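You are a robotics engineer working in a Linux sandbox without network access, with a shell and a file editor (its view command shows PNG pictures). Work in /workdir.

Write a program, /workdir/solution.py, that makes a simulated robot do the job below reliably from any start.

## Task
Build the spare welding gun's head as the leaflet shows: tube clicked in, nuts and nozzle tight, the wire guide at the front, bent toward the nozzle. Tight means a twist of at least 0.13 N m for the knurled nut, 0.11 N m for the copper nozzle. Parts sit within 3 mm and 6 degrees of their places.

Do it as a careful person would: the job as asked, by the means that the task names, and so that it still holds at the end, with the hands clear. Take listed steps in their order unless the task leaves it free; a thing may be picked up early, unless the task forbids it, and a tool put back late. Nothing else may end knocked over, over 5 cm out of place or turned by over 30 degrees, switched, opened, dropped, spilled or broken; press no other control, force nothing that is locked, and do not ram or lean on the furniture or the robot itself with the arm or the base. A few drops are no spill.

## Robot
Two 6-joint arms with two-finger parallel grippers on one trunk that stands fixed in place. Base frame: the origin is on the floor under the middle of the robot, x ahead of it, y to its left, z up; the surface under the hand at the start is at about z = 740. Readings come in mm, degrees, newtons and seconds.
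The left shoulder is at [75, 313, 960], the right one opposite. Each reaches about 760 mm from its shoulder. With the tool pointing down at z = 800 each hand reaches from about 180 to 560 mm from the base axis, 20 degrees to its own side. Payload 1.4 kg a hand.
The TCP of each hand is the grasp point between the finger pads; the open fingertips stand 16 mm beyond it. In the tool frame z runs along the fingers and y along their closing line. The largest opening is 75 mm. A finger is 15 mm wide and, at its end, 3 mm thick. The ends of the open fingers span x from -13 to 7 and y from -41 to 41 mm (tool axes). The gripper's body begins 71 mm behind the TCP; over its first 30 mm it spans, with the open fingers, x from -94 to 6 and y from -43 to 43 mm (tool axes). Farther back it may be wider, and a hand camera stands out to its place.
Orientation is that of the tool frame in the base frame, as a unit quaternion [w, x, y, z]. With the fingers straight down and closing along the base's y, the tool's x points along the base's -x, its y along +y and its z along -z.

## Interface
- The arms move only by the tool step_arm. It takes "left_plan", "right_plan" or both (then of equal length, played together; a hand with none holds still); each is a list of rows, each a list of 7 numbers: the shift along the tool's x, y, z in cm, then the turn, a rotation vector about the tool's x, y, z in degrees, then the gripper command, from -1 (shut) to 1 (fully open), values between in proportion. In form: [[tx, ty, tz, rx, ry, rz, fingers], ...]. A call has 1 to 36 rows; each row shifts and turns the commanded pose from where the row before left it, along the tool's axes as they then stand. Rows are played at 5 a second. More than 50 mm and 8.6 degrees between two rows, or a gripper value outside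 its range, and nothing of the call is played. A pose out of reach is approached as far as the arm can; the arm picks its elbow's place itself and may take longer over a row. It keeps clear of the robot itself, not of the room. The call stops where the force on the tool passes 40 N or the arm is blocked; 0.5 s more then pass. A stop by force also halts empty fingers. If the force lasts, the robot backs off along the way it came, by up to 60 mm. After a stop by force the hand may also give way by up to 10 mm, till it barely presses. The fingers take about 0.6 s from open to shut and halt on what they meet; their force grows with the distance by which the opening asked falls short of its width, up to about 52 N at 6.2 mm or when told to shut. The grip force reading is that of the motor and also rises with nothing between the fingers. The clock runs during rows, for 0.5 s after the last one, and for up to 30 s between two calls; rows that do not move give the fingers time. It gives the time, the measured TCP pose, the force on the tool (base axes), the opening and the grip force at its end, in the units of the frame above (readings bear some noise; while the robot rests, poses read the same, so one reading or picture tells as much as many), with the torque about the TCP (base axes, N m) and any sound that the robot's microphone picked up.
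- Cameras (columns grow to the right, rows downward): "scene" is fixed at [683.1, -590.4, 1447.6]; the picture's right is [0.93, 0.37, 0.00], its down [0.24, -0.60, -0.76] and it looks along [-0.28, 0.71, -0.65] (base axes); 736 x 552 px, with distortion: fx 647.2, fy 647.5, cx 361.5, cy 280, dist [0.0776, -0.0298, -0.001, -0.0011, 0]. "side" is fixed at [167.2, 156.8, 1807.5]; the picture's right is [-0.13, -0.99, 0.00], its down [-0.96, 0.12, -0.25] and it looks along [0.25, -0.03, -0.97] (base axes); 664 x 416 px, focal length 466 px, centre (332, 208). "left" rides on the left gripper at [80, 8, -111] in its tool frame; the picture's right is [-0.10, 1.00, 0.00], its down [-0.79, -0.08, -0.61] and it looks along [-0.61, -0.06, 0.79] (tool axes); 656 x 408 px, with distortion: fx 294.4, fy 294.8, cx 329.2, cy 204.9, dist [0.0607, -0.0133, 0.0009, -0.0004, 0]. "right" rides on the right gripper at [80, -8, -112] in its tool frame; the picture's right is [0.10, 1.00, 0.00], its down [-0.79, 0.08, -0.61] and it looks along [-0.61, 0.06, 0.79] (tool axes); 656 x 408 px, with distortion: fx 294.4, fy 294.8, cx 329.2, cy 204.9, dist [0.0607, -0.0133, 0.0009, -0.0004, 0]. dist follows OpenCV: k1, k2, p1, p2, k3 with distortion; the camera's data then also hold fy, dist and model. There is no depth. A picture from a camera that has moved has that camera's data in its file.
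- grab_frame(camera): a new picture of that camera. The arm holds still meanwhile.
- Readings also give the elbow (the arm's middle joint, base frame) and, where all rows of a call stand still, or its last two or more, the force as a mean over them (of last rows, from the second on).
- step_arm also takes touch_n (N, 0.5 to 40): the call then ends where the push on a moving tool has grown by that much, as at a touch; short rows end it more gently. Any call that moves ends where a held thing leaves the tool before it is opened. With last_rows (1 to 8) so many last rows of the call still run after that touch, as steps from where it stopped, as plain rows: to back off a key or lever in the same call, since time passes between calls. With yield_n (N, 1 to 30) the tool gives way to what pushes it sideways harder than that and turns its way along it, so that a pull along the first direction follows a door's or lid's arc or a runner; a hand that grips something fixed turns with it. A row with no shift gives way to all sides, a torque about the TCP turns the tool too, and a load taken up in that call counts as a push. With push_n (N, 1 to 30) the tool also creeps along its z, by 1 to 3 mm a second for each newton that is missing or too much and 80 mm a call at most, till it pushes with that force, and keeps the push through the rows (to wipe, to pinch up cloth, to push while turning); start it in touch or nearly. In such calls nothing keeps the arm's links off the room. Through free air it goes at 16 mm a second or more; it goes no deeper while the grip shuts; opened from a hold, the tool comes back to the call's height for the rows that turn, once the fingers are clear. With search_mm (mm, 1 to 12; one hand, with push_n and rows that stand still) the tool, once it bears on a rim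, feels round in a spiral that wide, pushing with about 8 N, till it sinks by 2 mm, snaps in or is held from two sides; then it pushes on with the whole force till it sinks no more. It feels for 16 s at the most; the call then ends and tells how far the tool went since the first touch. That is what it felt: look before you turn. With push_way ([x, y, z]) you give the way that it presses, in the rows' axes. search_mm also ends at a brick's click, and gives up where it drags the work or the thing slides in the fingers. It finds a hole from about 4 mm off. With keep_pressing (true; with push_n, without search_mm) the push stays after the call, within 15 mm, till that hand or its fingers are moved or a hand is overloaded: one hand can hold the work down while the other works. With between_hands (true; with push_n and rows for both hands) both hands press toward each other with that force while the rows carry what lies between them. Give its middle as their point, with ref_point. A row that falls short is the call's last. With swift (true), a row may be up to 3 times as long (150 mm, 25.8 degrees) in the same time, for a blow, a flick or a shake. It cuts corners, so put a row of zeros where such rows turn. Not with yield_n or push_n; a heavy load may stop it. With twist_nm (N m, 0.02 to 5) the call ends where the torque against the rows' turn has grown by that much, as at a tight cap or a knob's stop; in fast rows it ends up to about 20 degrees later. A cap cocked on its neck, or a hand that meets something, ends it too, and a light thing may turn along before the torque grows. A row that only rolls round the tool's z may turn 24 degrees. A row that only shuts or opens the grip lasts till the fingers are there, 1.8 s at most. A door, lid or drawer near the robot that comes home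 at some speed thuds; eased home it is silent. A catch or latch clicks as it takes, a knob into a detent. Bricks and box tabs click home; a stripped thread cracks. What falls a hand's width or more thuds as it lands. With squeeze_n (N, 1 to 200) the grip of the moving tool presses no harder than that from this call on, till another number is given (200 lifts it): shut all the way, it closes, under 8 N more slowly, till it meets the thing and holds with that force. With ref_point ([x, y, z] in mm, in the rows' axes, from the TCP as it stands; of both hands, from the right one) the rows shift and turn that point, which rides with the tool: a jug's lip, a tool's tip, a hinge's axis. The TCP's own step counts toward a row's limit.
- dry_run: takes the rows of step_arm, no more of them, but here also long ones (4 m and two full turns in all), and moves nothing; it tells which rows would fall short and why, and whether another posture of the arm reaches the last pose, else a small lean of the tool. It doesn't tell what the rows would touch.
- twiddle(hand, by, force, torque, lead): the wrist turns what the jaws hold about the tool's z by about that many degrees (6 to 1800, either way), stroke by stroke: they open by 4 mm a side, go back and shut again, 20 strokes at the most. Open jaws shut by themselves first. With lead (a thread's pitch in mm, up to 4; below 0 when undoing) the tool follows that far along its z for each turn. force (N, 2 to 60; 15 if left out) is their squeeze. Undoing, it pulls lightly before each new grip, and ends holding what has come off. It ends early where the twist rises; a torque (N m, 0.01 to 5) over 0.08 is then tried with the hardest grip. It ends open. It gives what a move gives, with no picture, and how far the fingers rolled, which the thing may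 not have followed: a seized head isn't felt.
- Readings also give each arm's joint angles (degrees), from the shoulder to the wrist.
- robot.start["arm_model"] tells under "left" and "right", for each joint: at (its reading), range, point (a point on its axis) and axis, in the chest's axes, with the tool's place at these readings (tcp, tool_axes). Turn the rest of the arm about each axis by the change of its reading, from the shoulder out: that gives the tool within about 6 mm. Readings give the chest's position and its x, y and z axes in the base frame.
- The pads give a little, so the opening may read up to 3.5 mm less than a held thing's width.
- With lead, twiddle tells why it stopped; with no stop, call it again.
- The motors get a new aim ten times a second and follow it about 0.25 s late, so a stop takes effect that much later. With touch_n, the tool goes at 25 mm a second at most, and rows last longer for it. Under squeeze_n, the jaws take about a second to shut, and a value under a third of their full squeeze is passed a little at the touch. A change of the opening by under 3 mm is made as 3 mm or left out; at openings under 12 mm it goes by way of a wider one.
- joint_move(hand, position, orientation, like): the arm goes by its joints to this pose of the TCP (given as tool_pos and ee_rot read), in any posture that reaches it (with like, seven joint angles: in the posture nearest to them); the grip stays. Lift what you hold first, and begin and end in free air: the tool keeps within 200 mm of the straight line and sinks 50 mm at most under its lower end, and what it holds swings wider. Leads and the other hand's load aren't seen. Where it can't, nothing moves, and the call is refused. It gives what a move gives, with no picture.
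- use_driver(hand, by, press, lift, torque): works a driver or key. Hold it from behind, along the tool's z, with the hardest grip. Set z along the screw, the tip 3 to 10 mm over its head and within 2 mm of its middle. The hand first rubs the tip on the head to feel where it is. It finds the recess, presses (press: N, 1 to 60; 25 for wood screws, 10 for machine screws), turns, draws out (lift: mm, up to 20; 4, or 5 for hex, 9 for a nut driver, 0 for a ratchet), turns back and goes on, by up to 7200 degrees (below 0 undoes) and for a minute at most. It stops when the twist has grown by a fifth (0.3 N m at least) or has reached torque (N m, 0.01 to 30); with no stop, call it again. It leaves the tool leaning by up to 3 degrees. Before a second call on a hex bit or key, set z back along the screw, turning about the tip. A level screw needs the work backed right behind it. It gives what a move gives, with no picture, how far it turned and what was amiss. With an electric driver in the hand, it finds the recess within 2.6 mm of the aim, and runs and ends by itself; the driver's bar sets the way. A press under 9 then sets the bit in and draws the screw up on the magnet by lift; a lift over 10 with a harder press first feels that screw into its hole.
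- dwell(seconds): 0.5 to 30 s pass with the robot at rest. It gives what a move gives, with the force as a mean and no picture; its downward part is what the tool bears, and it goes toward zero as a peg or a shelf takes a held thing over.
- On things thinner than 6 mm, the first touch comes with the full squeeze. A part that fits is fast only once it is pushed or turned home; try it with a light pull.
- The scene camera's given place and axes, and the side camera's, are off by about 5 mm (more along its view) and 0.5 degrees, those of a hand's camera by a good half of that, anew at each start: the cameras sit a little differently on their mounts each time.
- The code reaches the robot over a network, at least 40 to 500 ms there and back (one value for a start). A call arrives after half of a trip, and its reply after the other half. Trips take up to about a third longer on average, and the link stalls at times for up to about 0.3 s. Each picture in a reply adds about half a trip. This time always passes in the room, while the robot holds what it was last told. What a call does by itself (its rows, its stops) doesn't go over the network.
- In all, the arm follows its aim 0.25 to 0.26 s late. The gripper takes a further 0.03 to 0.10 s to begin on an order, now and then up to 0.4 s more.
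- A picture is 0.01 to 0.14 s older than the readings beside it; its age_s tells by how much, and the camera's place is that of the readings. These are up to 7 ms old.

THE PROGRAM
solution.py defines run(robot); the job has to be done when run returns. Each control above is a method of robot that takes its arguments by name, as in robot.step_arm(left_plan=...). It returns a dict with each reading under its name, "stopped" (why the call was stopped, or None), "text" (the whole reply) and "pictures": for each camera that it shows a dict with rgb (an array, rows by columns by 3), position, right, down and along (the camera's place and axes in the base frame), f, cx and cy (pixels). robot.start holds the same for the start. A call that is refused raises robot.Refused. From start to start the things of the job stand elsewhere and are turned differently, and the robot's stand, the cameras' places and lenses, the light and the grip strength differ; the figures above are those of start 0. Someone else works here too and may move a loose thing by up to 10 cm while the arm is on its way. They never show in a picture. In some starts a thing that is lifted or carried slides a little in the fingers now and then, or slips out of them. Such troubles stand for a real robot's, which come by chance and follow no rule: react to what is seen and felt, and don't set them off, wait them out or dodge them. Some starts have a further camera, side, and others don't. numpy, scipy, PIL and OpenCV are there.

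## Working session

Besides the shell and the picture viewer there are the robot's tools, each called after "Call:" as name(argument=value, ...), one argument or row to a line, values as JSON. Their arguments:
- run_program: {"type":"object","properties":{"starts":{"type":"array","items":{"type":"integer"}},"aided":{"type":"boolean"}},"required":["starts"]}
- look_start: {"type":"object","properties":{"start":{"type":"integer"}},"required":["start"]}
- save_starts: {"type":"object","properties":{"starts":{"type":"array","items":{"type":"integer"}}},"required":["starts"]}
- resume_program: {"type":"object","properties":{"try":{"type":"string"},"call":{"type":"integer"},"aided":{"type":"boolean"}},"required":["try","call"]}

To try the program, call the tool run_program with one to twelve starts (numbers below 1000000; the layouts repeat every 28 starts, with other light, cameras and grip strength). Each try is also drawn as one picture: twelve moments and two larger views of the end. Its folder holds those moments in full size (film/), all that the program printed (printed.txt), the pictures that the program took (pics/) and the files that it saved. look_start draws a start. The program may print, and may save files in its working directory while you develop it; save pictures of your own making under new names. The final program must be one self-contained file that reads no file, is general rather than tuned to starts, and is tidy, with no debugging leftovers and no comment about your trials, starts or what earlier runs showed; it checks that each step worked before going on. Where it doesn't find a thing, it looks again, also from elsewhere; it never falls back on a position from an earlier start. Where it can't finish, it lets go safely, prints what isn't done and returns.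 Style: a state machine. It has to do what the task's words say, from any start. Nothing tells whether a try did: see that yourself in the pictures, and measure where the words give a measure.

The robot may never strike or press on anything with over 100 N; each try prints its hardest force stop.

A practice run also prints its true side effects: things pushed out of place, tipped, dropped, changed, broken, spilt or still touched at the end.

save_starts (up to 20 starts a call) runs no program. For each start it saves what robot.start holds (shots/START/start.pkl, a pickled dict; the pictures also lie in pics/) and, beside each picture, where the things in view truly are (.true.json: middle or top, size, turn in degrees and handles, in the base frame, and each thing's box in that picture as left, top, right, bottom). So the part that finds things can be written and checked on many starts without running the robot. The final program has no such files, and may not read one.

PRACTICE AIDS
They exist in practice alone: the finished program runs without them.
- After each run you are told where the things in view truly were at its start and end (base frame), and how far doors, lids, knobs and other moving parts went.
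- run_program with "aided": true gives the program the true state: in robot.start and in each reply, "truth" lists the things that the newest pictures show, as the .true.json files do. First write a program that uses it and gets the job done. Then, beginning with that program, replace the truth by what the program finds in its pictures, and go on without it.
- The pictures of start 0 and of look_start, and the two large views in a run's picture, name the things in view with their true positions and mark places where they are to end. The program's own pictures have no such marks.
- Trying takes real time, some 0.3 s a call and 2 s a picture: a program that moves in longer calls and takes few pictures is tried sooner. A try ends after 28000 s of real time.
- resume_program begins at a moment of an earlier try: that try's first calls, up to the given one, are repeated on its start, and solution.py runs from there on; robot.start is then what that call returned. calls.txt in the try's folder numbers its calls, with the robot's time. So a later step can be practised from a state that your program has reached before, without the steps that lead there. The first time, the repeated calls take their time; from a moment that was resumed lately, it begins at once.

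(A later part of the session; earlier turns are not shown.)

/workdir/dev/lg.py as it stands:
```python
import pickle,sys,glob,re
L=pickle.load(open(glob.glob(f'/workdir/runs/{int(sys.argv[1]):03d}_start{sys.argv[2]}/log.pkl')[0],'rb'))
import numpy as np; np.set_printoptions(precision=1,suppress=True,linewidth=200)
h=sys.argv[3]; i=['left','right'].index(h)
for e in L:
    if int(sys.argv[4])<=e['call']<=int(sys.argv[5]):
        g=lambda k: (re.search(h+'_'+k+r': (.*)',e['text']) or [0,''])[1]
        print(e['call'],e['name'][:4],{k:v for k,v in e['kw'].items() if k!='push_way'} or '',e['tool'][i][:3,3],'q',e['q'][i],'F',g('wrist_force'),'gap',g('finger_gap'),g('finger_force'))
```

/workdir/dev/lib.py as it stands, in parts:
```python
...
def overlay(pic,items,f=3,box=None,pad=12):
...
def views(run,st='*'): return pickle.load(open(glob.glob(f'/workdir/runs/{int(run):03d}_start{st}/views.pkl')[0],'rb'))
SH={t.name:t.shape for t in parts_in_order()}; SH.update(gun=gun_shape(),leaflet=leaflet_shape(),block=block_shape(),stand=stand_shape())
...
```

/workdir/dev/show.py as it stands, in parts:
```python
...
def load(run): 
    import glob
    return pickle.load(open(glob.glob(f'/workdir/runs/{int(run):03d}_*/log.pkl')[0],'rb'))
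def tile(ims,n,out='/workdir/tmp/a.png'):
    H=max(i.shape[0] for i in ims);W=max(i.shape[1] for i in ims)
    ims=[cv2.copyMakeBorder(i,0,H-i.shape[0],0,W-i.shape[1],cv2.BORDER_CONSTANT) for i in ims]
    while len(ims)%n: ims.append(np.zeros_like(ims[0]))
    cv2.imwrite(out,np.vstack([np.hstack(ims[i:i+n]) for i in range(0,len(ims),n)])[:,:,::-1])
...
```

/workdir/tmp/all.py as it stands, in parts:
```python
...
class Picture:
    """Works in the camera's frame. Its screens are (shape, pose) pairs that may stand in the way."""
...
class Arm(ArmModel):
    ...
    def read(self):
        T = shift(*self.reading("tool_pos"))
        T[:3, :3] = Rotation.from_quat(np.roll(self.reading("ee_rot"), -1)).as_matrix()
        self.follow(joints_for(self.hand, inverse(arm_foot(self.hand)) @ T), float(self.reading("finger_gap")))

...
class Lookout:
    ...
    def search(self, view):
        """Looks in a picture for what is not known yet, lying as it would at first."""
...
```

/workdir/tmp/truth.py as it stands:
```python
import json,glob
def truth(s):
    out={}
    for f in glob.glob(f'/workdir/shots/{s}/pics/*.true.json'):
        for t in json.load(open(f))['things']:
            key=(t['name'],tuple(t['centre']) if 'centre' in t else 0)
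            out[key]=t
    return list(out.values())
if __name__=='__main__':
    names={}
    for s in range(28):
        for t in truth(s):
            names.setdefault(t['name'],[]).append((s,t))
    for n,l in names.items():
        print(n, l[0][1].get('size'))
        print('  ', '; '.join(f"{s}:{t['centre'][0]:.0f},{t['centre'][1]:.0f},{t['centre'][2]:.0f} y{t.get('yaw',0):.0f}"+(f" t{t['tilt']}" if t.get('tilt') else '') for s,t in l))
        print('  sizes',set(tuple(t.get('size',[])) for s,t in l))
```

```bash
cd /workdir; grep -n "def give" -A32 tmp/src_ctx5/e_motion.py | head -70; grep -n "STIFF" tmp/src_ctx5/*.py | head; ls runs | tail -12; grep -n "checkpoint" runs/035_start*/trace.txt
```

```text
109:    def give(self, q):
110-        """How far the soft joints yield (degrees) for each newton with which the tool presses down."""
111-        heights = self.poses(q[..., None, :] + 0.01 * np.eye(7, 6))[-1][..., 2, 3]
112-        return (heights[..., 6:] - heights[..., :6]) / 0.01 / STIFFNESS
113-
114-    def glide(self, *goals, pace=15.0, gain=1.0, push=0.0, **options):
115-        """Moves straight through poses, ending with a downward push (N). The command keeps its lead
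116-        over the last aim, and makes up for a share (gain) of what the tool has fallen short of that aim."""
117-        start = self.aim + gain * (self.q - self.aim)
118-        stations = (self.poses(start)[-1],) + goals
119-        path = np.vstack([self.line(a, b)[1:] for a, b in zip(stations, goals)])
120-        lead = self.command - start - self.push * self.give(start)
121-        pushes = np.linspace(self.push, push, len(path) + 1)[1:, None]
122-        stopped = self.play(path + lead + pushes * self.give(path), pace, **options)
123-        if not stopped:
124-            self.aim, self.push = path[-1], push
125-        return stopped
126-
127-    def settle(self, goal, across, along, tries=5):
128-        """Corrects the command until the tool is within across (level) and along (upright) mm of a pose."""
129-        for attempt in range(tries + 1):
130-            miss = self.tool[:3, 3] - goal[:3, 3]
131-            tilt = norm(untwist(inverse(goal) @ self.tool)[3:])
132-            if norm(miss[:2]) < across and abs(miss[2]) < along and tilt < 1.0:
133-                return True
134-            if attempt < tries and self.glide(goal, gain=0.8):
135-                break
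136-        return False
137-
138-    def resync(self):
139-        """Sets the command to where the tool is."""
140-        T = arm_foot(self.hand) @ links(self.hand, self.q)[-1]
141-        self.command = self.aim = self.q
tmp/src_ctx5/e_motion.py:8:STIFFNESS = np.array([80, 80, 80, 10, 10, 10]) * 1000 * RAD ** 2
tmp/src_ctx5/e_motion.py:112:        return (heights[..., 6:] - heights[..., :6]) / 0.01 / STIFFNESS
033_start21
033_start3
033_start4
033_start9
034_start0
034_start14
034_start21
034_start3
035_start0
035_start14
035_start21
035_start3
runs/035_start0/trace.txt:3:== checkpoint 0 call 26 t=39.7 real=56
runs/035_start0/trace.txt:24:== checkpoint 1 call 53 t=81.1 real=111
runs/035_start0/trace.txt:45:== checkpoint 2 call 80 t=129.2 real=176
runs/035_start0/trace.txt:69:== checkpoint 3 call 116 t=177.7 real=244
runs/035_start0/trace.txt:87:== checkpoint 4 call 141 t=217.4 real=292
runs/035_start0/trace.txt:105:== checkpoint 5 call 168 t=254.2 real=342
runs/035_start0/trace.txt:123:== checkpoint 5s call 194 t=303.2 real=428
runs/035_start0/trace.txt:149:== checkpoint 6 call 261 t=532.4 real=813
runs/035_start0/trace.txt:165:== checkpoint 6s call 284 t=574.0 real=864
runs/035_start0/trace.txt:194:== checkpoint 7 call 362 t=807.7 real=1190
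runs/035_start14/trace.txt:3:== checkpoint 0 call 26 t=45.6 real=58
runs/035_start14/trace.txt:21:== checkpoint 1 call 51 t=88.0 real=109
runs/035_start14/trace.txt:40:== checkpoint 2 call 79 t=132.6 real=169
runs/035_start14/trace.txt:58:== checkpoint 3 call 104 t=176.6 real=223
runs/035_start14/trace.txt:78:== checkpoint 4 call 135 t=226.1 real=286
runs/035_start21/trace.txt:3:== checkpoint 0 call 26 t=47.0 real=58
runs/035_start21/trace.txt:21:== checkpoint 1 call 48 t=84.8 real=104
runs/035_start21/trace.txt:49:== checkpoint 2 call 90 t=160.3 real=209
runs/035_start21/trace.txt:73:== checkpoint 3 call 127 t=220.5 real=284
runs/035_start21/trace.txt:90:== checkpoint 4 call 154 t=267.4 real=334
runs/035_start21/trace.txt:106:== checkpoint 5 call 178 t=312.9 real=400
runs/035_start21/trace.txt:122:== checkpoint 5s call 202 t=358.9 real=477
runs/035_start21/trace.txt:150:== checkpoint 6 call 274 t=622.1 real=902
runs/035_start21/trace.txt:183:== checkpoint 6s call 326 t=718.5 real=1038
runs/035_start21/trace.txt:212:== checkpoint 7 call 402 t=987.3 real=1490
runs/035_start21/trace.txt:230:== checkpoint 8 call 429 t=1053.0 real=1644
runs/035_start21/trace.txt:251:== checkpoint 9 call 456 t=1114.1 real=1749
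runs/035_start21/trace.txt:279:== checkpoint 9s call 500 t=1192.6 real=1925
runs/035_start21/trace.txt:302:== checkpoint 10 call 559 t=1380.6 real=2337
runs/035_start3/trace.txt:3:== checkpoint 0 call 26 t=40.7 real=56
runs/035_start3/trace.txt:26:== checkpoint 1 call 59 t=87.8 real=119
runs/035_start3/trace.txt:48:== checkpoint 2 call 89 t=137.8 real=187
runs/035_start3/trace.txt:67:== checkpoint 3 call 116 t=177.8 real=240
runs/035_start3/trace.txt:84:== checkpoint 4 call 140 t=211.5 real=282
runs/035_start3/trace.txt:136:== checkpoint 5 call 213 t=391.2 real=700
runs/035_start3/trace.txt:163:== checkpoint 5s call 254 t=463.2 real=827
runs/035_start3/trace.txt:194:== checkpoint 6 call 333 t=708.2 real=1142
runs/035_start3/trace.txt:225:== checkpoint 6s call 381 t=783.6 real=1261
runs/035_start3/trace.txt:256:== checkpoint 7 call 462 t=1035.7 real=1803
```

```bash
cd /workdir; awk '/checkpoint 7 /,0' runs/035_start21/trace.txt | cut -c1-210 | head -120
```

```text
== checkpoint 7 call 402 t=987.3 real=1490
[402] t=987 NEXT_PART scale tube
[402] t=987 PLAN scale tube
  right width 15 open 33 skew 0 tilt 35->35 tcp [-1.2 -1.2 48.9] FIT at [249.7 -14.8 7.9] lean 0
[402] t=987 APPROACH scale tube
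   v78 scal q0.82 c0.30 n91; guid q0.79 c0.99 n44; wire q0.77 c0.89 n70
[405] t=999 TAKE scale tube
[414] t=1011 FIT scale tube
  [418] hover  off [-4.5 -4.5 -0.3] rot [-0.7 -0.8 0.5] lead [2.6 2.6 2.8] F [3.1 2.7 0.9] v80 scal q0.73 c0.83 n87 [493.0, 71.0, 926.0] yaw 0.0 tilt 0 z [891.0, 962.0]
  [420] hover  off [-1.0 0.6 2.5] rot [0.1 0.0 -0.1] lead [1.9 1.6 2.9] F [6.5 6.1 2.2] v81 scal q0.73 c0.84 n86 [497.0, 67.0, 929.0] yaw -1.0 tilt 1 z [893.0, 965.0]
  [422] hover  off [1.4 -0.9 0.4] rot [-0.4 -0.5 -0.1] lead [1.1 2.4 6.2] F [2.2 2.5 0.1] v82 scal q0.78 c0.84 n88 [497.0, 65.0, 927.0] yaw -1.0 tilt 0 z [892.0, 963.0]
  [424] hover  off [-0.9 0.3 6.8] rot [-0.2 -0.2 0.1] lead [2.2 1.5 2.5] F [3.5 2.9 0.4] v83 scal q0.75 c0.83 n86 [498.0, 67.0, 934.0] yaw -1.0 tilt 1 z [898.0, 969.0]
  [425] land   off [0.1 0.0 -8.0] rot [-0.3 -0.2 0.1] lead [1.9 1.9 5.3] F [2.3 2.0 -0.4] 
   [426] !! heard: snap
  [426] search off [-4.8 -0.0 -4.2] rot [1.8 2.0 0.6] lead [5.1 3.9 19.7] F [-0.4 0.0 11.2] 
  [427] resync off [-4.6 1.3 -1.5] rot [2.3 2.1 0.3] lead [-0.2 -0.9 -2.6] F [-4.8 -4.6 -0.9] 
[428] t=1053 CHECK scale tube
  inspect [-0.0 0.4 0.1 0.1 0.6 -0.0] v84 scal q0.71 c0.94 n90 [498.0, 67.0, 908.0] yaw -1.0 tilt 0 z [873.0, 944.0]
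== checkpoint 8 call 429 t=1053.0 real=1644
[429] t=1053 NEXT_PART guide arm
[429] t=1053 PLAN guide arm
  right width 17.7 open 59 skew 45.0 tilt 40->40 tcp [-0.0 -40.5 18.6] FIT at [153.5 -58.8 -0.0] lean 0
[429] t=1053 APPROACH guide arm
   v85 gun q0.86 c0.65 n103; guid q0.79 c0.73 n150; copp q0.78 c0.96 n88; wire FAIL q0.45 c0.39 n90
[431] t=1073 TAKE guide arm
[440] t=1085 FIT guide arm
  [444] hover  off [0.1 -0.7 -2.8] rot [-0.4 -0.6 -0.2] lead [-2.7 2.3 8.9] F [4.7 6.9 1.4] v87 guid q0.82 c0.44 n63 [483.0, 67.0, 947.0] yaw -91.0 tilt 1 z [941.0, 953.0]
  [446] hover  off [-0.5 0.5 5.4] rot [-0.0 -0.4 -0.2] lead [-1.3 2.5 6.6] F [-2.4 -2.4 -1.7] v88 guid q0.83 c0.44 n65 [484.0, 68.0, 955.0] yaw -91.0 tilt 0 z [949.0, 961.0]
  [447] land   off [-0.3 0.2 -7.4] rot [-0.1 -0.6 -0.2] lead [-1.1 2.5 8.2] F [1.8 2.7 0.4] 
  [447] lower  off [-0.3 0.2 0.0] rot [-0.1 -0.6 -0.2] lead [-1.1 2.5 8.2] F [1.8 2.7 0.4] 
  [448] lower  off [-0.3 0.2 -0.5] rot [-0.0 -0.4 -0.1] lead [-1.5 2.7 6.5] F [-0.3 0.7 -0.7] 
  [449] lower  off [-1.2 0.7 0.7] rot [0.1 -0.3 -0.1] lead [-0.9 2.3 5.4] F [2.6 2.1 0.0] 
  [450] lower  off [-0.8 -0.5 -0.3] rot [-0.0 -0.6 -0.1] lead [-1.5 3.6 6.3] F [-1.9 -3.9 -1.6] 
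  [452] hover  off [-0.6 -0.5 2.8] rot [0.1 -0.0 -0.2] lead [-1.6 3.0 7.1] F [3.1 5.1 0.3] v89 guid q0.81 c0.41 n51 [483.0, 68.0, 899.0] yaw -91.0 tilt 1 z [893.0, 906.0]
  [453] land   off [-0.0 -0.4 -4.1] rot [-0.0 0.1 -0.2] lead [-1.3 4.3 6.8] F [-3.7 -4.1 -2.0] 
  [453] lower  off [-0.0 -0.4 0.0] rot [-0.0 0.1 -0.2] lead [-1.3 4.3 6.8] F [-3.7 -4.1 -2.0] 
  [454] lower  off [-0.5 -0.3 4.0] rot [-0.0 0.4 -0.1] lead [-1.1 4.3 3.7] F [0.0 1.5 1.3] 
[455] t=1114 CHECK guide arm
  inspect [-0.4 -0.1 0.3 0.3 0.0 -0.4] v90 guid q0.83 c0.52 n112 [483.0, 68.0, 885.0] yaw -90.0 tilt 0 z [879.0, 891.0]
== checkpoint 9 call 456 t=1114.1 real=1749
[456] t=1114 NEXT_PART copper nozzle
[456] t=1114 PLAN copper nozzle
  left width 22 open 40 skew 0 tilt 30->30 tcp [-8.4 -4.9 19.9] FIT at [200.4 -197.9 0.0] lean 0
[456] t=1114 APPROACH copper nozzle
   v91 copp q0.82 c0.95 n89; wire q0.77 c0.74 n124
[459] t=1125 TAKE copper nozzle
[467] t=1135 FIT copper nozzle
  [471] hover  off [-5.0 1.9 1.6] rot [-0.2 -0.0 0.4] lead [2.8 1.8 5.3] F [-3.8 1.9 -2.2] v93 copp q0.77 c0.90 n59 [501.0, 72.0, 963.0] yaw -61.0 tilt 0 z [945.0, 981.0]
  [473] hover  off [-0.6 0.1 5.4] rot [-0.1 -0.2 0.3] lead [2.6 1.7 3.2] F [0.5 -1.3 -0.5] v94 copp q0.76 c0.91 n58 [500.0, 67.0, 966.0] yaw -61.0 tilt 0 z [948.0, 984.0]
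  [474] land   off [-1.2 -0.2 -0.2] rot [0.1 -0.2 0.1] lead [3.6 2.5 -1.6] F [0.4 0.5 0.0] 
  [476] hover  off [-0.9 0.3 7.0] rot [0.2 -0.4 -0.1] lead [3.1 2.1 1.6] F [1.0 0.9 -0.3] v95 copp q0.74 c0.90 n55 [500.0, 68.0, 968.0] yaw -52.0 tilt 0 z [950.0, 986.0]
  [478] hover  off [-0.5 0.3 6.9] rot [0.1 -0.3 0.1] lead [3.3 1.7 -0.4] F [1.1 0.1 -0.1] v96 copp q0.76 c0.88 n55 [500.0, 67.0, 968.0] yaw -51.0 tilt 0 z [950.0, 986.0]
  [479] land   off [0.3 0.5 0.6] rot [0.4 -0.4 0.3] lead [2.9 1.7 -6.0] F [0.6 -0.6 3.8] 
  [481] hover  off [0.1 0.4 5.3] rot [0.1 -0.2 0.1] lead [3.8 1.5 1.0] F [1.1 -0.3 1.1] v97 copp q0.76 c0.90 n55 [500.0, 67.0, 967.0] yaw -52.0 tilt 0 z [948.0, 985.0]
  [483] hover  off [1.3 0.2 5.6] rot [0.1 -0.3 0.1] lead [3.3 1.6 0.1] F [3.2 -0.7 1.2] v98 copp q0.74 c0.92 n55 [500.0, 65.0, 967.0] yaw -52.0 tilt 1 z [949.0, 985.0]
  [484] land   off [1.7 0.1 0.5] rot [0.4 -0.5 0.0] lead [3.2 1.6 -5.6] F [2.4 -0.5 4.4] 
  [486] hover  off [-0.7 0.0 5.2] rot [-0.2 -0.0 -0.0] lead [3.4 2.5 0.5] F [-0.9 2.2 -0.5] v99 copp q0.76 c0.91 n55 [500.0, 67.0, 966.0] yaw -52.0 tilt 1 z [948.0, 984.0]
  [487] land   off [-0.7 1.1 0.6] rot [0.3 -0.4 -0.1] lead [3.5 1.9 -5.2] F [1.7 -0.4 3.1] 
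  [489] hover  off [-1.4 -1.9 3.4] rot [-0.4 -0.2 0.1] lead [4.8 2.4 1.9] F [0.8 -1.0 -0.2] v100 copp q0.76 c0.91 n55 [498.0, 68.0, 964.0] yaw -52.0 tilt 0 z [946.0, 982.0]
  [491] hover  off [1.7 -1.4 5.6] rot [0.2 0.3 0.0] lead [3.1 2.5 0.2] F [0.2 0.2 0.4] v101 copp q0.77 c0.91 n55 [498.0, 65.0, 967.0] yaw -52.0 tilt 1 z [949.0, 985.0]
  [493] hover  off [1.5 -0.4 4.4] rot [0.2 -0.3 -0.1] lead [1.9 1.7 0.3] F [1.0 0.4 0.4] v102 copp q0.78 c0.89 n55 [499.0, 65.0, 966.0] yaw -52.0 tilt 1 z [947.0, 984.0]
  [495] hover  off [-0.6 -0.8 3.7] rot [-0.0 -0.2 0.0] lead [3.2 1.4 0.8] F [0.9 0.5 0.9] v103 copp q0.74 c0.91 n55 [499.0, 67.0, 965.0] yaw -52.0 tilt 1 z [947.0, 983.0]
  [496] land   off [-0.6 -1.4 -3.1] rot [-0.1 -0.2 0.1] lead [3.5 1.9 -1.2] F [3.4 -0.5 1.9] 
  [497] turned off [0.2 -1.0 3.8] rot [1.6 -1.0 -10.6] lead [3.0 3.4 -19.0] F [-2.9 2.2 6.1] 
  [498] eased  off [-0.5 -0.9 4.8] rot [0.2 -0.1 -11.4] lead [3.2 2.7 3.9] F [-3.8 1.2 -4.0] 
[499] t=1193 CHECK copper nozzle
  inspect [-0.2 0.3 4.4 0.1 0.3 -0.0] v104 copp q0.79 c0.92 n88 [498.0, 67.0, 958.0] yaw -64.0 tilt 0 z [940.0, 976.0]
== checkpoint 9s call 500 t=1192.6 real=1925
[500] t=1193 SCREW copper nozzle
  screwing left arc 120.0 tilt 50 tip -1.5
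  [510] stroke 0.1 -> 120 False calls 2 gap 20.9 M 0.03 F [-3.0 0.5 -1.6] off [-2.0 -0.4 -0.2]
  [514] stroke 0.1 -> 120 False calls 4 gap 19.8 M 0.0 F [2.9 0.5 0.6] off [1.3 -1.0 0.9]
  [517] stroke 0.1 -> 120 False calls 3 gap 20.5 M 0.03 F [-3.0 0.5 -0.1] off [0.6 0.1 -0.7]
  [520] stroke 0.1 -> 120 False calls 3 gap 20.7 M 0.06 F [-3.0 0.5 -0.1] off [1.0 -0.2 0.8]
  [523] stroke 0.1 -> 120 False calls 3 gap 19.8 M 0.07 F [-3.0 0.0 -1.1] off [0.6 -0.5 -0.4]
  [526] stroke 0.1 -> 120 False calls 3 gap 20.7 M 0.07 F [-8.7 1.3 -0.6] off [2.5 -0.7 -0.6]
  [531] stroke 0.1 -> 120 False calls 5 gap 20.7 M 0.04 F [-3.2 0.0 -0.1] off [-0.6 -0.0 0.2]
  [534] stroke 0.1 -> 120 False calls 3 gap 19.8 M 0.03 F [-3.4 0.3 0.1] off [1.3 -0.4 1.4]
  [537] stroke 0.1 -> 120 False calls 3 gap 20.7 M 0.03 F [1.7 1.0 -0.5] off [1.5 -0.7 0.9]
  [540] stroke 0.1 -> 120 False calls 3 gap 19.8 M 0.04 F [-4.2 0.5 -0.6] off [1.7 -0.6 0.4]
  [544] stroke 0.1 -> 120 False calls 4 gap 20.5 M 0.04 F [-2.9 0.0 -0.5] off [0.7 -0.1 -0.7]
  [547] stroke 0.1 -> 120 False calls 3 gap 20.7 M 0.06 F [-4.9 0.6 0.0] off [0.4 0.0 0.8]
   [550] stopped: stopped in row 3 (left hand): the torque grew by the amount asked (c=m)
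  [550] stroke 0.1 -> 10 True calls 3 gap 19.6 M -0.07 F [-3.0 3.3 0.4] off [-0.6 0.6 -0.0]
   [554] stopped: stopped in row 5 (left hand): the torque grew by the amount asked (c=m)
  [554] stroke 0.2 -> 27 True calls 4 gap 19.6 M -0.09 F [-1.2 2.8 0.2] off [-0.5 1.6 -0.9]
   [557] stopped: stopped in row 3 (left hand): the torque grew by the amount asked (c=m)
  [557] stroke 0.13 -> 1 True calls 3 gap 20.7 M -0.06 F [-3.7 2.9 -2.3] off [-1.9 1.9 0.7]
[558] t=1381 CHECK copper nozzle
  inspect [0.2 -0.2 0.2 0.2 0.2 -0.0] v106 copp q0.78 c0.88 n71 [498.0, 67.0, 954.0] yaw -68.0 tilt 0 z [936.0, 972.0]
== checkpoint 10 call 559 t=1380.6 real=2337
[559] t=1381 NEXT_PART wire guide
[559] t=1381 PLAN wire guide
  right width 12.5 open 30 skew 0 tilt 35->35 tcp [-0.0 -8.5 37.7] FIT at [253.0 60.0 8.4] lean 0
[559] t=1381 APPROACH wire guide
   v107 wire q0.69 c0.82 n128
[562] t=1389 TAKE wire guide
[571] t=1400 FIT wire guide
  [575] hover  off [0.6 -2.9 -1.5] rot [0.3 -0.4 -0.2] lead [0.3 -2.0 4.1] F [6.0 7.0 2.3] v109 wire q0.70 c0.87 n76 [469.0, 68.0, 940.0] yaw -91.0 tilt 1 z [888.0, 992.0]
  [577] hover  off [-1.4 -2.3 2.2] rot [0.7 -0.5 0.2] lead [0.7 -1.3 5.3] F [2.3 3.2 0.3] v110 wire q0.68 c0.85 n76 [470.0, 70.0, 943.0] yaw -90.0 tilt 1 z [891.0, 995.0]
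  [579] hover  off [-0.8 0.4 5.8] rot [1.1 0.2 -0.2] lead [1.1 -2.5 3.6] F [-4.2 -4.4 -3.1] v111 wire q0.75 c0.85 n76 [474.0, 69.0, 946.0] yaw -90.0 tilt 1 z [894.0, 998.0]
  [580] land   off [0.9 -0.7 -4.3] rot [0.2 0.1 -0.2] lead [-0.2 -0.8 2.0] F [0.9 1.2 0.2] 
  [581] search off [1.8 0.5 -0.1] rot [0.5 2.8 2.7] lead [-2.5 -1.5 15.9] F [-2.1 4.1 10.9] 
  [582] resync off [0.3 -1.0 2.7] rot [0.5 3.1 3.0] lead [1.3 1.6 -2.7] F [5.7 6.0 2.9] 
  [583] pull   off [2.2 -1.7 20.4] rot [0.3 2.7 2.9] lead [-0.3 2.3 1.6] F [-1.9 -0.7 -1.1] 
  [586] hover  off [-0.9 0.0 2.7] rot [-0.2 -0.3 -0.7] lead [1.6 1.1 2.1] F [4.7 6.2 1.4] v112 wire q0.70 c0.85 n74 [475.0, 69.0, 942.0] yaw -91.0 tilt 3 z [890.0, 994.0]
  [588] hover  off [2.8 0.1 2.2] rot [0.4 -0.5 -0.4] lead [-0.5 1.6 3.8] F [-1.2 -1.0 -0.8] v113 wire q0.70 c0.89 n76 [475.0, 65.0, 942.0] yaw -90.0 tilt 3 z [889.0, 994.0]
  [590] hover  off [1.3 0.6 4.2] rot [0.7 0.1 -0.1] lead [-0.3 0.6 2.8] F [1.7 0.8 -0.3] v114 wire q0.73 c0.88 n76 [476.0, 66.0, 944.0] yaw -90.0 tilt 3 z [891.0, 996.0]
  [591] land   off [1.6 0.1 0.8] rot [0.8 0.4 -0.1] lead [-0.6 1.9 -2.8] F [-3.5 -2.7 0.0] 
  [592] search off [-2.1 4.3 16.2] rot [8.7 9.9 0.2] lead [-2.4 3.6 1.0] F [0.9 1.2 7.7] 
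  [593] resync off [-2.9 6.1 18.8] rot [9.1 10.2 0.1] lead [0.6 -1.5 -2.6] F [-4.7 -4.9 -0.9] 
  [596] hover  off [-1.9 -2.1 1.4] rot [-0.2 -0.3 0.1] lead [-0.3 1.8 4.5] F [1.5 3.4 0.6] v115 wire q0.68 c0.84 n76 [474.0, 70.0, 940.0] yaw -90.0 tilt 4 z [888.0, 993.0]
  [598] hover  off [-0.8 -1.5 2.1] rot [0.2 -0.4 0.1] lead [0.1 3.4 6.0] F [3.0 2.5 0.6] v116 wire q0.68 c0.83 n75 [476.0, 69.0, 941.0] yaw -90.0 tilt 4 z [888.0, 993.0]
  [600] hover  off [-1.4 1.0 6.0] rot [0.5 0.1 -0.0] lead [0.4 2.6 3.8] F [0.5 1.8 0.5] v117 wire q0.64 c0.85 n75 [478.0, 69.0, 944.0] yaw -90.0 tilt 4 z [891.0, 997.0]
  [601] land   off [-1.3 1.6 2.1] rot [0.8 0.7 0.0] lead [0.2 2.7 -3.6] F [1.0 2.6 2.5] 
  [602] search off [-4.0 5.6 17.6] rot [7.9 8.8 0.1] lead [-1.9 4.2 -0.2] F [1.1 1.7 7.8] 
  [603] resync off [-4.4 7.5 20.4] rot [8.4 9.1 -0.1] lead [0.2 -1.6 -2.7] F [-4.1 -4.2 -0.7] 
  [606] hover  off [-1.5 -4.2 2.0] rot [-0.1 -0.1 0.1] lead [0.1 2.1 3.7] F [2.3 1.3 -0.4] v118 wire q0.72 c0.83 n74 [474.0, 70.0, 940.0] yaw -90.0 tilt 5 z [887.0, 993.0]
  [608] hover  off [0.8 -3.2 0.8] rot [0.0 -0.3 0.3] lead [-1.0 3.1 6.3] F [2.8 4.7 1.7] v119 wire q0.70 c0.88 n75 [475.0, 67.0, 939.0] yaw -90.0 tilt 5 z [886.0, 991.0]
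  [610] hover  off [-0.3 -1.0 2.9] rot [0.1 -0.3 -0.2] lead [0.1 1.9 6.3] F [1.8 3.0 0.9] v120 wire q0.65 c0.86 n75 [478.0, 68.0, 941.0] yaw -90.0 tilt 6 z [888.0, 994.0]
```

View /workdir/start0/pics/000_scene.png

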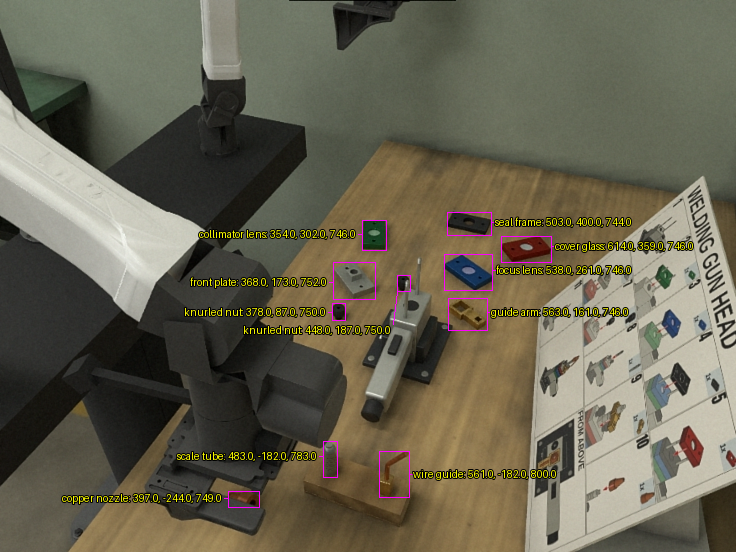

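```bash
cd /workdir; awk '/checkpoint 7 /,0' runs/035_start3/trace.txt | grep -v hover | cut -c1-230 | head -75; grep -h TROUBLE runs/03[2-4]_start*/trace.txt | cut -d' ' -f2- | sort | uniq -c | sort -rn | head -20
```

```text
== checkpoint 7 call 462 t=1035.7 real=1803
[462] t=1036 NEXT_PART scale tube
[462] t=1036 PLAN scale tube
  right width 15 open 33 skew 0 tilt 30->30 tcp [1.7 -0.4 49.0] FIT at [249.7 -15.1 7.9] lean 0
[462] t=1036 APPROACH scale tube
   v83 gun q0.88 c0.91 n71; scal q0.75 c0.62 n92; copp q0.81 c0.97 n41; wire q0.69 c0.91 n122
[464] t=1042 TAKE scale tube
[472] t=1051 FIT scale tube
  [481] land   off [-0.0 0.7 -5.1] rot [-0.0 0.1 0.1] lead [0.7 2.8 4.8] F [2.9 2.5 0.5] 
  [482] search off [-0.8 2.9 -1.9] rot [1.3 2.8 1.1] lead [-0.5 2.2 20.2] F [-2.4 -0.9 10.1] 
  [483] resync off [-1.4 1.9 0.1] rot [1.3 2.9 1.3] lead [0.5 1.0 -2.0] F [-3.2 -2.6 -0.1] 
  [484] pull   off [-0.6 0.9 18.8] rot [1.0 2.6 1.2] lead [0.1 2.1 1.4] F [-1.6 -2.0 -2.1] 
  [488] land   off [-0.4 1.3 -6.6] rot [-0.0 0.1 -0.2] lead [1.6 0.9 3.3] F [3.2 1.5 0.1] 
  [489] search off [-1.6 3.0 -1.2] rot [1.4 2.6 0.6] lead [1.0 0.7 16.1] F [-0.3 0.4 9.2] 
  [490] resync off [-2.7 2.0 1.1] rot [1.4 2.6 0.9] lead [1.1 1.0 -2.4] F [2.1 2.3 1.9] 
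  [491] pull   off [-0.9 1.8 20.0] rot [1.3 2.4 0.8] lead [-0.5 1.3 0.7] F [-2.2 -2.7 -1.4] 
  [497] land   off [-1.3 1.2 -6.3] rot [-0.4 -0.2 -0.1] lead [1.2 1.2 3.9] F [1.8 1.1 -0.8] 
  [498] search off [-1.6 2.8 -1.3] rot [1.1 2.3 0.7] lead [-0.5 1.2 17.1] F [-1.3 -0.2 9.2] 
  [499] resync off [-2.1 2.2 1.0] rot [1.1 2.5 1.0] lead [0.3 0.5 -2.3] F [2.4 3.3 2.2] 
  [500] pull   off [-0.9 0.8 17.9] rot [0.8 2.2 0.9] lead [-0.5 1.9 2.8] F [-1.1 -0.5 -0.8] 
  [509] land   off [-0.3 0.6 -6.3] rot [0.4 0.1 -0.1] lead [0.2 0.2 3.3] F [-1.5 -0.5 -1.3] 
  [510] search off [-1.9 2.0 -1.5] rot [1.9 2.5 0.6] lead [-0.1 0.4 16.9] F [-1.8 -0.3 9.7] 
  [511] resync off [-2.9 1.1 0.9] rot [2.0 2.6 0.8] lead [1.0 1.0 -2.4] F [3.9 3.2 2.2] 
  [512] pull   off [-1.4 0.9 17.7] rot [1.7 2.5 0.7] lead [-0.4 1.2 2.8] F [3.9 3.7 0.3] 
[513] TROUBLE the scale tube does not go in
[513] t=1174 RECOVER scale tube
[516] t=1177 SET_DOWN scale tube
[523] t=1188 PLAN scale tube
  left width 15 open 33 skew 0 tilt 64->30 tcp [-1.2 -1.2 51.0] FIT at [-160.0 -120.0 42.7] lean 90
[523] t=1188 APPROACH scale tube
[526] TROUBLE the scale tube is not where it was
[526] t=1195 RECOVER scale tube
[529] t=1199 CHECK scale tube
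  inspect [-2.7 -0.3 -0.4 0.5 -1.4 -0.0] v97 scal q0.56 c0.96 n58 [405.0, 133.0, 748.0] yaw -13.0 tilt 90 z [738.0, 757.0]
[534] TROUBLE the scale tube does not sit in its place
[534] t=1206 RECOVER scale tube
[537] t=1211 PLAN scale tube
  left width 15 open 33 skew 0 tilt 31->30 tcp [-0.0 -1.7 49.0] FIT at [-2.5 1.7 132.3] lean 1
[537] t=1211 APPROACH scale tube
[540] TROUBLE the scale tube is not where it was
[540] t=1217 RECOVER scale tube
[543] t=1222 PLAN scale tube
[543] t=1222 FIND scale tube
   [555] stopped: stopped in row 2 (right hand): the arm was blocked (forearm on the robot's body) (c=m)
[555] TROUBLE the left arm was stopped on its way
[555] t=1244 RECOVER scale tube
[558] t=1248 PLAN scale tube
[558] t=1248 FIND scale tube
   [560] stopped: stopped in row 8 (right hand): the arm was blocked (hand on something outside) (c=m)
[560] TROUBLE the right arm was stopped on its way
[560] t=1253 RECOVER scale tube
[563] t=1256 PLAN scale tube
[563] t=1256 FIND scale tube
[626] TROUBLE the scale tube was not found
[626] t=1309 RECOVER scale tube
[627] TROUBLE joint_move was refused: it found no way there; nothing moved
[627] t=1309 RECOVER scale tube
[628] TROUBLE joint_move was refused: it found no way there; nothing moved
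[628] t=1309 GIVE_UP scale tube
[628] t=1309 FINISH scale tube
     29 TROUBLE the knurled nut is not between the fingers
     19 TROUBLE the hand lost the knurled nut or was stopped while turning it
      7 TROUBLE the left arm was stopped on its way
      4 TROUBLE the hand was stopped while turning the knurled nut
      2 TROUBLE the knurled nut does not go in
      2 TROUBLE the focus lens sticks on its way down
      1 TROUBLE the front plate sticks on its way down
      1 TROUBLE the focus lens slipped out of the fingers
      1 TROUBLE the collimator lens is not where it was
      1 TROUBLE the collimator lens is not between the fingers
      1 TROUBLE no clear way for the right arm
      1 TROUBLE no clear way for the left arm
```

```bash
cd /workdir; python dev/lg.py 35 3 right 536 556 | cut -c1-220; python - <<'E'
import pickle
L=pickle.load(open('/workdir/runs/035_start3/log.pkl','rb'))
for e in L:
    if 540<=e['call']<=562 and 'block' in e['text']: print(e['call'],e['text'][:400].replace('\n',' | '),e['cmd'][1].round(0)); 
E
```

```text
536 step  [  45.1 -113.3  143.8] q [ 55.3  12.6 133.8 -23.2 129.6   7.6] F [0.7, 1.8, -0.4] gap 32.5 0.1
537 step  [  45.1 -113.3  143.8] q [ 55.3  12.7 133.8 -23.2 129.7   7.7] F [0.4, 2.0, -0.6] gap 32.5 0.0
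538 step  [-75.7 -61.4 109.2] q [ 60.9  42.5 107.9 -39.5 134.5 -14.9] F [-3.0, -3.6, 2.0] gap 32.5 0.0
539 step  [-78.  -61.1 110.2] q [ 60.8  42.5 107.8 -39.8 133.9 -14.9] F [-0.3, -2.1, 0.8] gap 32.5 0.1
540 grab {'camera': 'left'} [-78.  -61.1 110.2] q [ 60.8  42.5 107.8 -39.8 133.9 -14.9] F  gap  
541 join {'hand': 'left', 'position': [484.8999999999999, 31.899999999999977, 962.5], 'orientation': [0.25606837938716365, 0.372099363796972, 0.8852363896782803, -0.11102964887490298], 'like': [30.59743873106625, 32.4136
542 step  [-78.1 -61.1 110.3] q [ 60.9  42.6 107.8 -39.9 134.1 -15.1] F [-1.6, -0.9, 0.4] gap 32.5 0.0
543 step  [-78.2 -61.1 110.4] q [ 60.9  42.6 107.8 -39.9 134.1 -15.1] F [-1.2, -1.5, 0.7] gap 32.5 0.1
544 step  [-272.6  -19.    81.2] q [ 66.3  98.5  16.5 -23.7 128.9 -53.1] F [-1.8, -3.5, 1.7] gap 32.5 0.0
545 step  [-272.9  -19.2   82.4] q [ 66.4  99.7  13.8 -22.  129.  -53.2] F [0.0, -0.7, 0.7] gap 32.5 0.1
546 grab {'camera': 'left'} [-272.9  -19.2   82.4] q [ 66.4  99.7  13.8 -22.  129.  -53.2] F  gap  
547 step  [-273.5  -19.2   83.9] q [ 66.4  98.6  15.7 -22.9 128.9 -53.2] F [-0.2, -0.7, 1.5] gap 32.5 0.1
548 step  [-32.2 -45.2  66. ] q [ 54.2  47.4 121.1 -66.2 127.5  -0.3] F [2.4, 3.5, 12.2] gap 32.5 0.2
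549 step  [-31.2 -44.7  66. ] q [ 54.1  47.4 121.1 -66.2 127.6  -0.3] F [1.4, 3.0, 11.9] gap 32.5 0.0
550 grab {'camera': 'left'} [-31.2 -44.7  66. ] q [ 54.1  47.4 121.1 -66.2 127.6  -0.3] F  gap  
551 step  [-101.8  -11.5   54.7] q [ 57.8  61.4  93.9 -54.  132.5 -20.9] F [-12.0, -5.6, 18.0] gap 32.5 0.0
552 step  [-102.1  -11.3   55.1] q [ 57.8  61.4  93.9 -53.9 132.5 -20.8] F [-9.2, -2.0, 15.8] gap 32.5 0.0
553 grab {'camera': 'left'} [-102.1  -11.3   55.1] q [ 57.8  61.4  93.9 -53.9 132.5 -20.8] F  gap  
554 step  [-239.9   33.6   96. ] q [ 60.9  98.3  19.4 -35.2 127.7 -47.2] F [-4.8, -9.1, 8.7] gap 32.5 0.1
555 step  [-238.6   40.6  108.3] q [ 60.2  96.1  21.3 -35.2 127.  -46. ] F [1.3, 0.4, -0.3] gap 32.5 0.0
556 join {'hand': 'left', 'position': [466.30000000000007, 77.80000000000004, 944.1], 'orientation': [0.08900267012015602, 0.5590167707546877, 0.8230246911111055, -0.04700141006345314], 'like': [29.81195789729203, 45.175
555 t: 1244.3 | left_tool_pos: [466.3, 77.8, 944.1] | left_ee_rot: [0.089, 0.559, 0.823, -0.047] | left_wrist_force: [5.8, -3.7, 1.7] | left_moment: [0.03, 0.04, 0.03] | left_finger_gap: 74.6 | left_finger_force: 0.0 | left_joint angles: [29.8, 45.0, 0.0, 49.2, 75.9, 83.9, -38.1] | left_elbow: [239.0, 197.1, 1147.0] | right_tool_pos: [525.2, 261.0, 868.0] | right_ee_rot: [0.735, -0.355, 0.565, -0.118] | right_wrist_force:  [-20. -12. 100.  65.  90.   0.]
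560 t: 1252.6 | left_tool_pos: [465.7, 78.3, 977.4] | left_ee_rot: [0.093, 0.56, 0.822, -0.047] | left_wrist_force: [-0.5, 0.3, 0.0] | left_moment: [0.0, -0.07, -0.04] | left_finger_gap: 74.6 | left_finger_force: 0.0 | left_joint angles: [29.8, 47.8, 0.0, 36.4, 85.6, 83.9, -38.2] | left_elbow: [246.9, 193.2, 1136.8] | right_tool_pos: [470.6, 91.8, 858.9] | right_ee_rot: [0.702, -0.084, 0.687, 0.167] | right_wrist_force: [- [  8.  21.  73.  33. 103. -16.]
```

```bash
cd /workdir; python - <<'E'
import pickle,numpy as np
np.set_printoptions(precision=0,suppress=True,linewidth=200)
L=pickle.load(open('/workdir/runs/035_start3/log.pkl','rb'))
for k,e in enumerate(L[:-1]):
    if 512<=e['call']<=538:
        extra=[l for l in e['text'].split('\n') if not any(l.startswith(p) for p in ('t:','left_','right_','chest'))]
        print(e['call'],e['name'][:5],'L',e['q'][0],'R',e['q'][1],'Rcmd',L[k+1]['cmd'][1],' '.join(extra)[:260])
E
```

```text
512 step_ L [-20. -13. 100.  65.  90.   1.] R [37. 37. 67. 39. 93.  9.] Rcmd [37. 37. 66. 40. 93.  9.] right joints allow a turn about the tool's z of: [110.0, -130.0]
513 step_ L [-20. -13. 100.  65.  90.   1.] R [37. 37. 64. 42. 93.  9.] Rcmd [37. 37. 64. 42. 93.  9.] right joints allow a turn about the tool's z of: [110.0, -130.0]
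514 joint L [-20. -13. 100.  65.  90.   1.] R [37. 37. 64. 42. 93.  9.] Rcmd [37. 37. 64. 42. 93.  9.] 
515 step_ L [-20. -13. 100.  65.  90.   1.] R [37. 37. 64. 42. 93.  9.] Rcmd [37. 37. 64. 42. 93.  9.] right joints allow a turn about the tool's z of: [110.0, -130.0]
516 step_ L [-20. -13. 100.  65.  90.   1.] R [37. 37. 62. 44. 93.  9.] Rcmd [37. 37. 62. 44. 93.  9.] right joints allow a turn about the tool's z of: [110.0, -130.0]
517 step_ L [-20. -13. 100.  65.  90.   1.] R [ 71.  60.  94. -57. 130. -68.] Rcmd [ 78.  69. 102. -84. 139. -86.] right hand out of reach, approached as far as the arm can: row 16 (row 16: the arm would meet the robot's body; short by 36.0 mm and 7.0 degrees) right joints allow a turn about the tool's z of: [180.0, 0.0]
518 grab_ L [-20. -13. 100.  65.  90.   1.] R [ 71.  60.  94. -57. 130. -68.] Rcmd [ 78.  69. 102. -84. 139. -86.] taken
519 step_ L [-20. -13. 100.  65.  90.   1.] R [ 71.  60.  95. -57. 130. -68.] Rcmd [  84.   79.  105. -106.  145. -100.] right hand out of reach, approached as far as the arm can: row 2 (row 2: the arm would meet the robot's body; short by 5.0 mm and 1.0 degrees) right joints allow a turn about the tool's z of: [180.0, 0.0]
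520 step_ L [-20. -13. 100.  65.  90.   1.] R [ 71.  60.  95. -57. 130. -68.] Rcmd [  91.   90.  108. -129.  152. -115.] right hand out of reach, approached as far as the arm can: row 2 (row 2: the arm would meet the robot's body; short by 4.0 mm and 0.0 degrees) right joints allow a turn about the tool's z of: [180.0, 0.0]
521 step_ L [-20. -13. 100.  65.  90.   1.] R [ 71.  60.  95. -57. 130. -68.] Rcmd [  97.  102.  110. -152.  159. -129.] right hand out of reach, approached as far as the arm can: row 2 (row 2: the arm would meet the robot's body; short by 5.0 mm and 0.0 degrees) right joints allow a turn about the tool's z of: [180.0, 0.0]
522 step_ L [-20. -13. 100.  65.  90.   1.] R [ 71.  60.  95. -57. 130. -68.] Rcmd [ 103.  114.  113. -174.  166. -143.] right hand out of reach, approached as far as the arm can: row 1 (row 1: the arm would meet the robot's body; short by 6.0 mm and 0.0 degrees) right joints allow a turn about the tool's z of: [180.0, 0.0]
523 step_ L [-20. -13. 100.  65.  90.   1.] R [ 71.  59.  90. -51. 130. -68.] Rcmd [ 103.  107.  114. -169.  166. -143.] right joints allow a turn about the tool's z of: [180.0, -40.0]
524 step_ L [-20. -13. 100.  65.  90.   1.] R [ 71.  84.  20. -11. 130. -63.] Rcmd [-20. -12. 100.  65.  90.   0.] right hand out of reach, approached as far as the arm can: row 4 (row 4: the arm is stretched; short by 16.0 mm and 1.0 degrees) right joints allow a turn about the tool's z of: [180.0, -10.0]
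525 step_ L [ -3. -12. 111.  53. 104.   7.] R [ 71.  85.  21. -10. 130. -62.] Rcmd [-20. -12. 100.  65.  90.   0.] left hand out of reach, approached as far as the arm can: row 4 (row 4: the arm would meet the other arm; short by 22.0 mm and 3.0 degrees) left joints allow a turn about the tool's z of: [70.0, 0.0]
526 grab_ L [ -3. -12. 111.  53. 104.   7.] R [ 71.  85.  21. -10. 130. -62.] Rcmd [-20. -12. 100.  65.  90.   0.] taken
527 joint L [ -3. -12. 112.  53. 104.   7.] R [ 71.  85.  20. -10. 130. -62.] Rcmd [-20. -12. 100.  65.  90.   0.] 
528 step_ L [ -3. -12. 111.  53. 104.   7.] R [ 71.  85.  20.  -9. 130. -62.] Rcmd [-20. -12. 100.  65.  90.   0.] left joints allow a turn about the tool's z of: [70.0, 0.0]
529 step_ L [ -3. -12. 104.  59. 104.   7.] R [ 71.  85.  21. -10. 130. -62.] Rcmd [-20. -12. 100.  65.  90.   0.] left joints allow a turn about the tool's z of: [80.0, -110.0]
530 grab_ L [ -3. -12. 104.  59. 104.   7.] R [ 71.  85.  21. -10. 130. -62.] Rcmd [-20. -12. 100.  65.  90.   0.] taken
531 step_ L [ -3. -12. 104.  59. 104.   7.] R [ 71.  87.  16.  -7. 130. -62.] Rcmd [ 21.  29.  66.  34. 108. -28.] right hand out of reach, approached as far as the arm can: row 1 (row 1: the arm is stretched; short by 18.0 mm and 4.0 degrees) right joints allow a turn about the tool's z of: [180.0, -10.0]
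532 step_ L [ -3. -11. 104.  59. 104.   7.] R [ 55.  13. 134. -23. 130.   8.] Rcmd [-20. -12. 100.  65.  90.   0.] right joints allow a turn about the tool's z of: [110.0, -130.0]
533 step_ L [ 34.   5. 119.   3.  91.   0.] R [ 55.  13. 134. -23. 130.   8.] Rcmd [-20. -12. 100.  65.  90.   0.] left joints allow a turn about the tool's z of: [120.0, -120.0]
534 grab_ L [ 34.   5. 119.   3.  91.   0.] R [ 55.  13. 134. -23. 130.   8.] Rcmd [-20. -12. 100.  65.  90.   0.] taken
535 joint L [ 34.   5. 119.   3.  92.   1.] R [ 55.  13. 134. -23. 130.   8.] Rcmd [-20. -12. 100.  65.  90.   0.] 
536 step_ L [ 34.   5. 119.   3.  92.   1.] R [ 55.  13. 134. -23. 130.   8.] Rcmd [-20. -12. 100.  65.  90.   0.] left joints allow a turn about the tool's z of: [120.0, -120.0]
537 step_ L [ 34.   3. 115.   9.  92.   1.] R [ 55.  13. 134. -23. 130.   8.] Rcmd [-20. -12. 100.  65.  90.   0.] left joints allow a turn about the tool's z of: [120.0, -120.0]
538 step_ L [ 34.   3. 114.  11.  93.  -1.] R [ 61.  43. 108. -39. 134. -15.] Rcmd [-20. -12. 100.  65.  90.   0.] right hand out of reach, approached as far as the arm can: row 4 (row 4: the arm would meet the other arm; short by 5.0 mm and 1.0 degrees) right joints allow a turn about the tool's z of: [130.0, 0.0]
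```

```bash
cd /workdir; python - <<'E'
from PIL import Image
a=Image.open('shots/0/pics/000_scene.png') if __import__('os').path.exists('shots/0/pics/000_scene.png') else None
import glob; print(glob.glob('shots/0/pics/*'))
E
grep -h "out of reach" -o -r runs/03[3-5]_start*/calls.txt | wc -l; python - <<'E'
import pickle,glob,re,collections
import numpy as np
np.set_printoptions(precision=0,suppress=True,linewidth=200)
for f in sorted(glob.glob('/workdir/runs/03[0-5]_start*/log.pkl')):
    L=pickle.load(open(f,'rb')); out=[]
    for e in L:
        m=re.search(r'(\w+) hand out of reach.*?\(row \d+: (.*?);',e['text'])
        if m: out.append((e['call'],m[1][0],m[2][8:],e['q'][int(m[1]=='right')].round()))
    print(f[14:27],len(L),len(out),out[:2])
E
```

```text
['shots/0/pics/000_scene.png', 'shots/0/pics/000_left.json', 'shots/0/pics/000_left.png', 'shots/0/pics/000_side.true.json', 'shots/0/pics/000_scene.json', 'shots/0/pics/000_scene.true.json', 'shots/0/pics/000_right.true.json', 'shots/0/pics/000_right.png', 'shots/0/pics/000_left.true.json', 'shots/0/pics/000_side.json', 'shots/0/pics/000_right.json', 'shots/0/pics/000_side.png']
0Traceback (most recent call last):
  File "<stdin>", line 7, in <module>
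KeyError: 'text'
```

View /workdir/start0/pics/000_side.png

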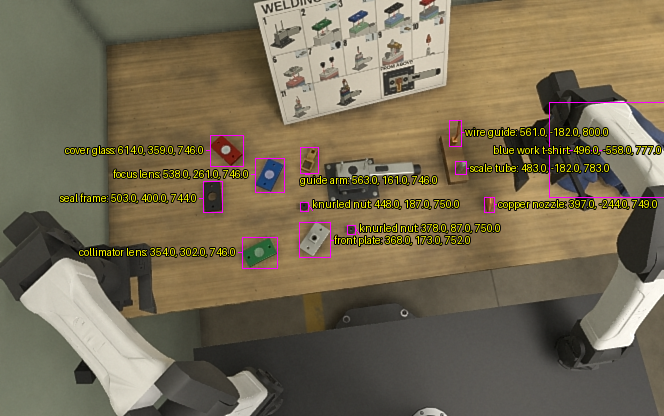

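```bash
cd /workdir; python - <<'E'
import json,numpy as np,cv2,pickle,glob,re
np.set_printoptions(precision=0,suppress=True,linewidth=200)
def ray(cam,u):
    d=json.load(open(f'start0/pics/000_{cam}.json')); 
    K=np.array([[d['f'],0,d['cx']],[0,d.get('fy',d['f']),d['cy']],[0,0,1]]); p=cv2.undistortPoints(np.array([[u]],float),K,np.array(d.get('dist',[0]*5),float))[0,0]
    return np.array(d['position']),p[0]*np.array(d['right'])+p[1]*np.array(d['down'])+np.array(d['along'])
(a,u),(b,v)=ray('scene',(305,126)),ray('side',(193,349))
t=np.linalg.lstsq(np.c_[u,-v],b-a,rcond=None)[0]; print(a+t[0]*u,b+t[1]*v)
z=(a+t[0]*u)[2]
for cam,px in (('side',(500,309)),('side',(625,294)),('scene',(180,232)),('scene',(189,105))):
    b,v=ray(cam,px); print(cam,px,b+v*(z-b[2])/v[2])
a,u=ray('scene',(305,155)); print('below',a+u*(150-a[0])/u[0])
for f in sorted(glob.glob('/workdir/runs/03[0-5]_start*/log.pkl')):
    L=pickle.load(open(f,'rb')); out=[]
    for e in L:
        m=re.search(r'(\w+) hand out of reach.*?\(row \d+: (.*?);',e.get('text',''))
        if m: out.append((e['call'],m[1][0],m[2][8:],e['q'][int(m[1]=='right')].round()))
    if out: print(f[14:27],len(L),len(out),out[:2])
E
```

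```text
[164. 429. 866.] [163. 429. 865.]
side (500, 309) [ 162. -177.  866.]
side (625, 294) [ 159. -430.  866.]
scene (180, 232) [136.  49. 866.]
scene (189, 105) [-88. 422. 866.]
below [150. 448. 791.]
035_start0/lo 562 6 [(459, 'l', "would meet the robot's body", array([ 70.,  62.,  92., -61., 150., -85.])), (461, 'l', "would meet the robot's body", array([ 70.,  62.,  92., -61., 150., -85.]))]
035_start21/l 803 7 [(201, 'l', 'at its end (1 is at the shoulder)', array([12., 54., 41., 88., 69., 90.])), (618, 'r', "would meet the robot's body", array([ 75.,  64.,  83., -48., 145., -61.]))]
035_start3/lo 628 59 [(517, 'r', "would meet the robot's body", array([ 71.,  60.,  94., -57., 130., -68.])), (519, 'r', "would meet the robot's body", array([ 71.,  60.,  95., -57., 130., -68.]))]
```

```bash
cd /workdir; cat > dev/y1.py <<'E'
exec(open('/workdir/dev/lib.py').read())
V=views(35,21)
ims=[]
for i in (107,109,111,114):
    v=V[i]; p=Picture(v['data']); items=[(SH[f[0]],f[1]) for f in v['fits'] if f[0]=='wire guide'][-1:]
    print(i,[(f[0][:5],f[2],round(f[3],2),f[7].round(1)) for f in v['fits'] if f[0] in('wire guide','guide arm')])
    ims.append(overlay(p,items,520,pad=40))
tile(ims,4)
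E
python dev/y1.py
```

```text
107 [('wire ', np.True_, np.float64(0.69), array([-4.9, -3.4,  4.8, -0.4, -0.1, -6.2]))]
109 [('guide', np.True_, np.float64(0.77), array([-0. , -0.3,  0.2, -0.1,  0. ,  0.3])), ('wire ', np.True_, np.float64(0.7), array([ 0.2, -1.9,  1.3,  2.5,  0.1,  0. ]))]
111 [('guide', np.True_, np.float64(0.86), array([ 0.1, -0.3, -0. ,  0.1,  0. ,  0. ])), ('wire ', np.True_, np.float64(0.75), array([-0. , -1.6,  1.6,  3.3,  0.3, -0.2]))]
114 [('guide', np.True_, np.float64(0.85), array([ 0.4, -0.4,  0.1,  0. ,  0.2,  0.9])), ('wire ', np.True_, np.float64(0.73), array([-0.1, -0.1,  0.3,  2. ,  0.2,  0.1]))]
```

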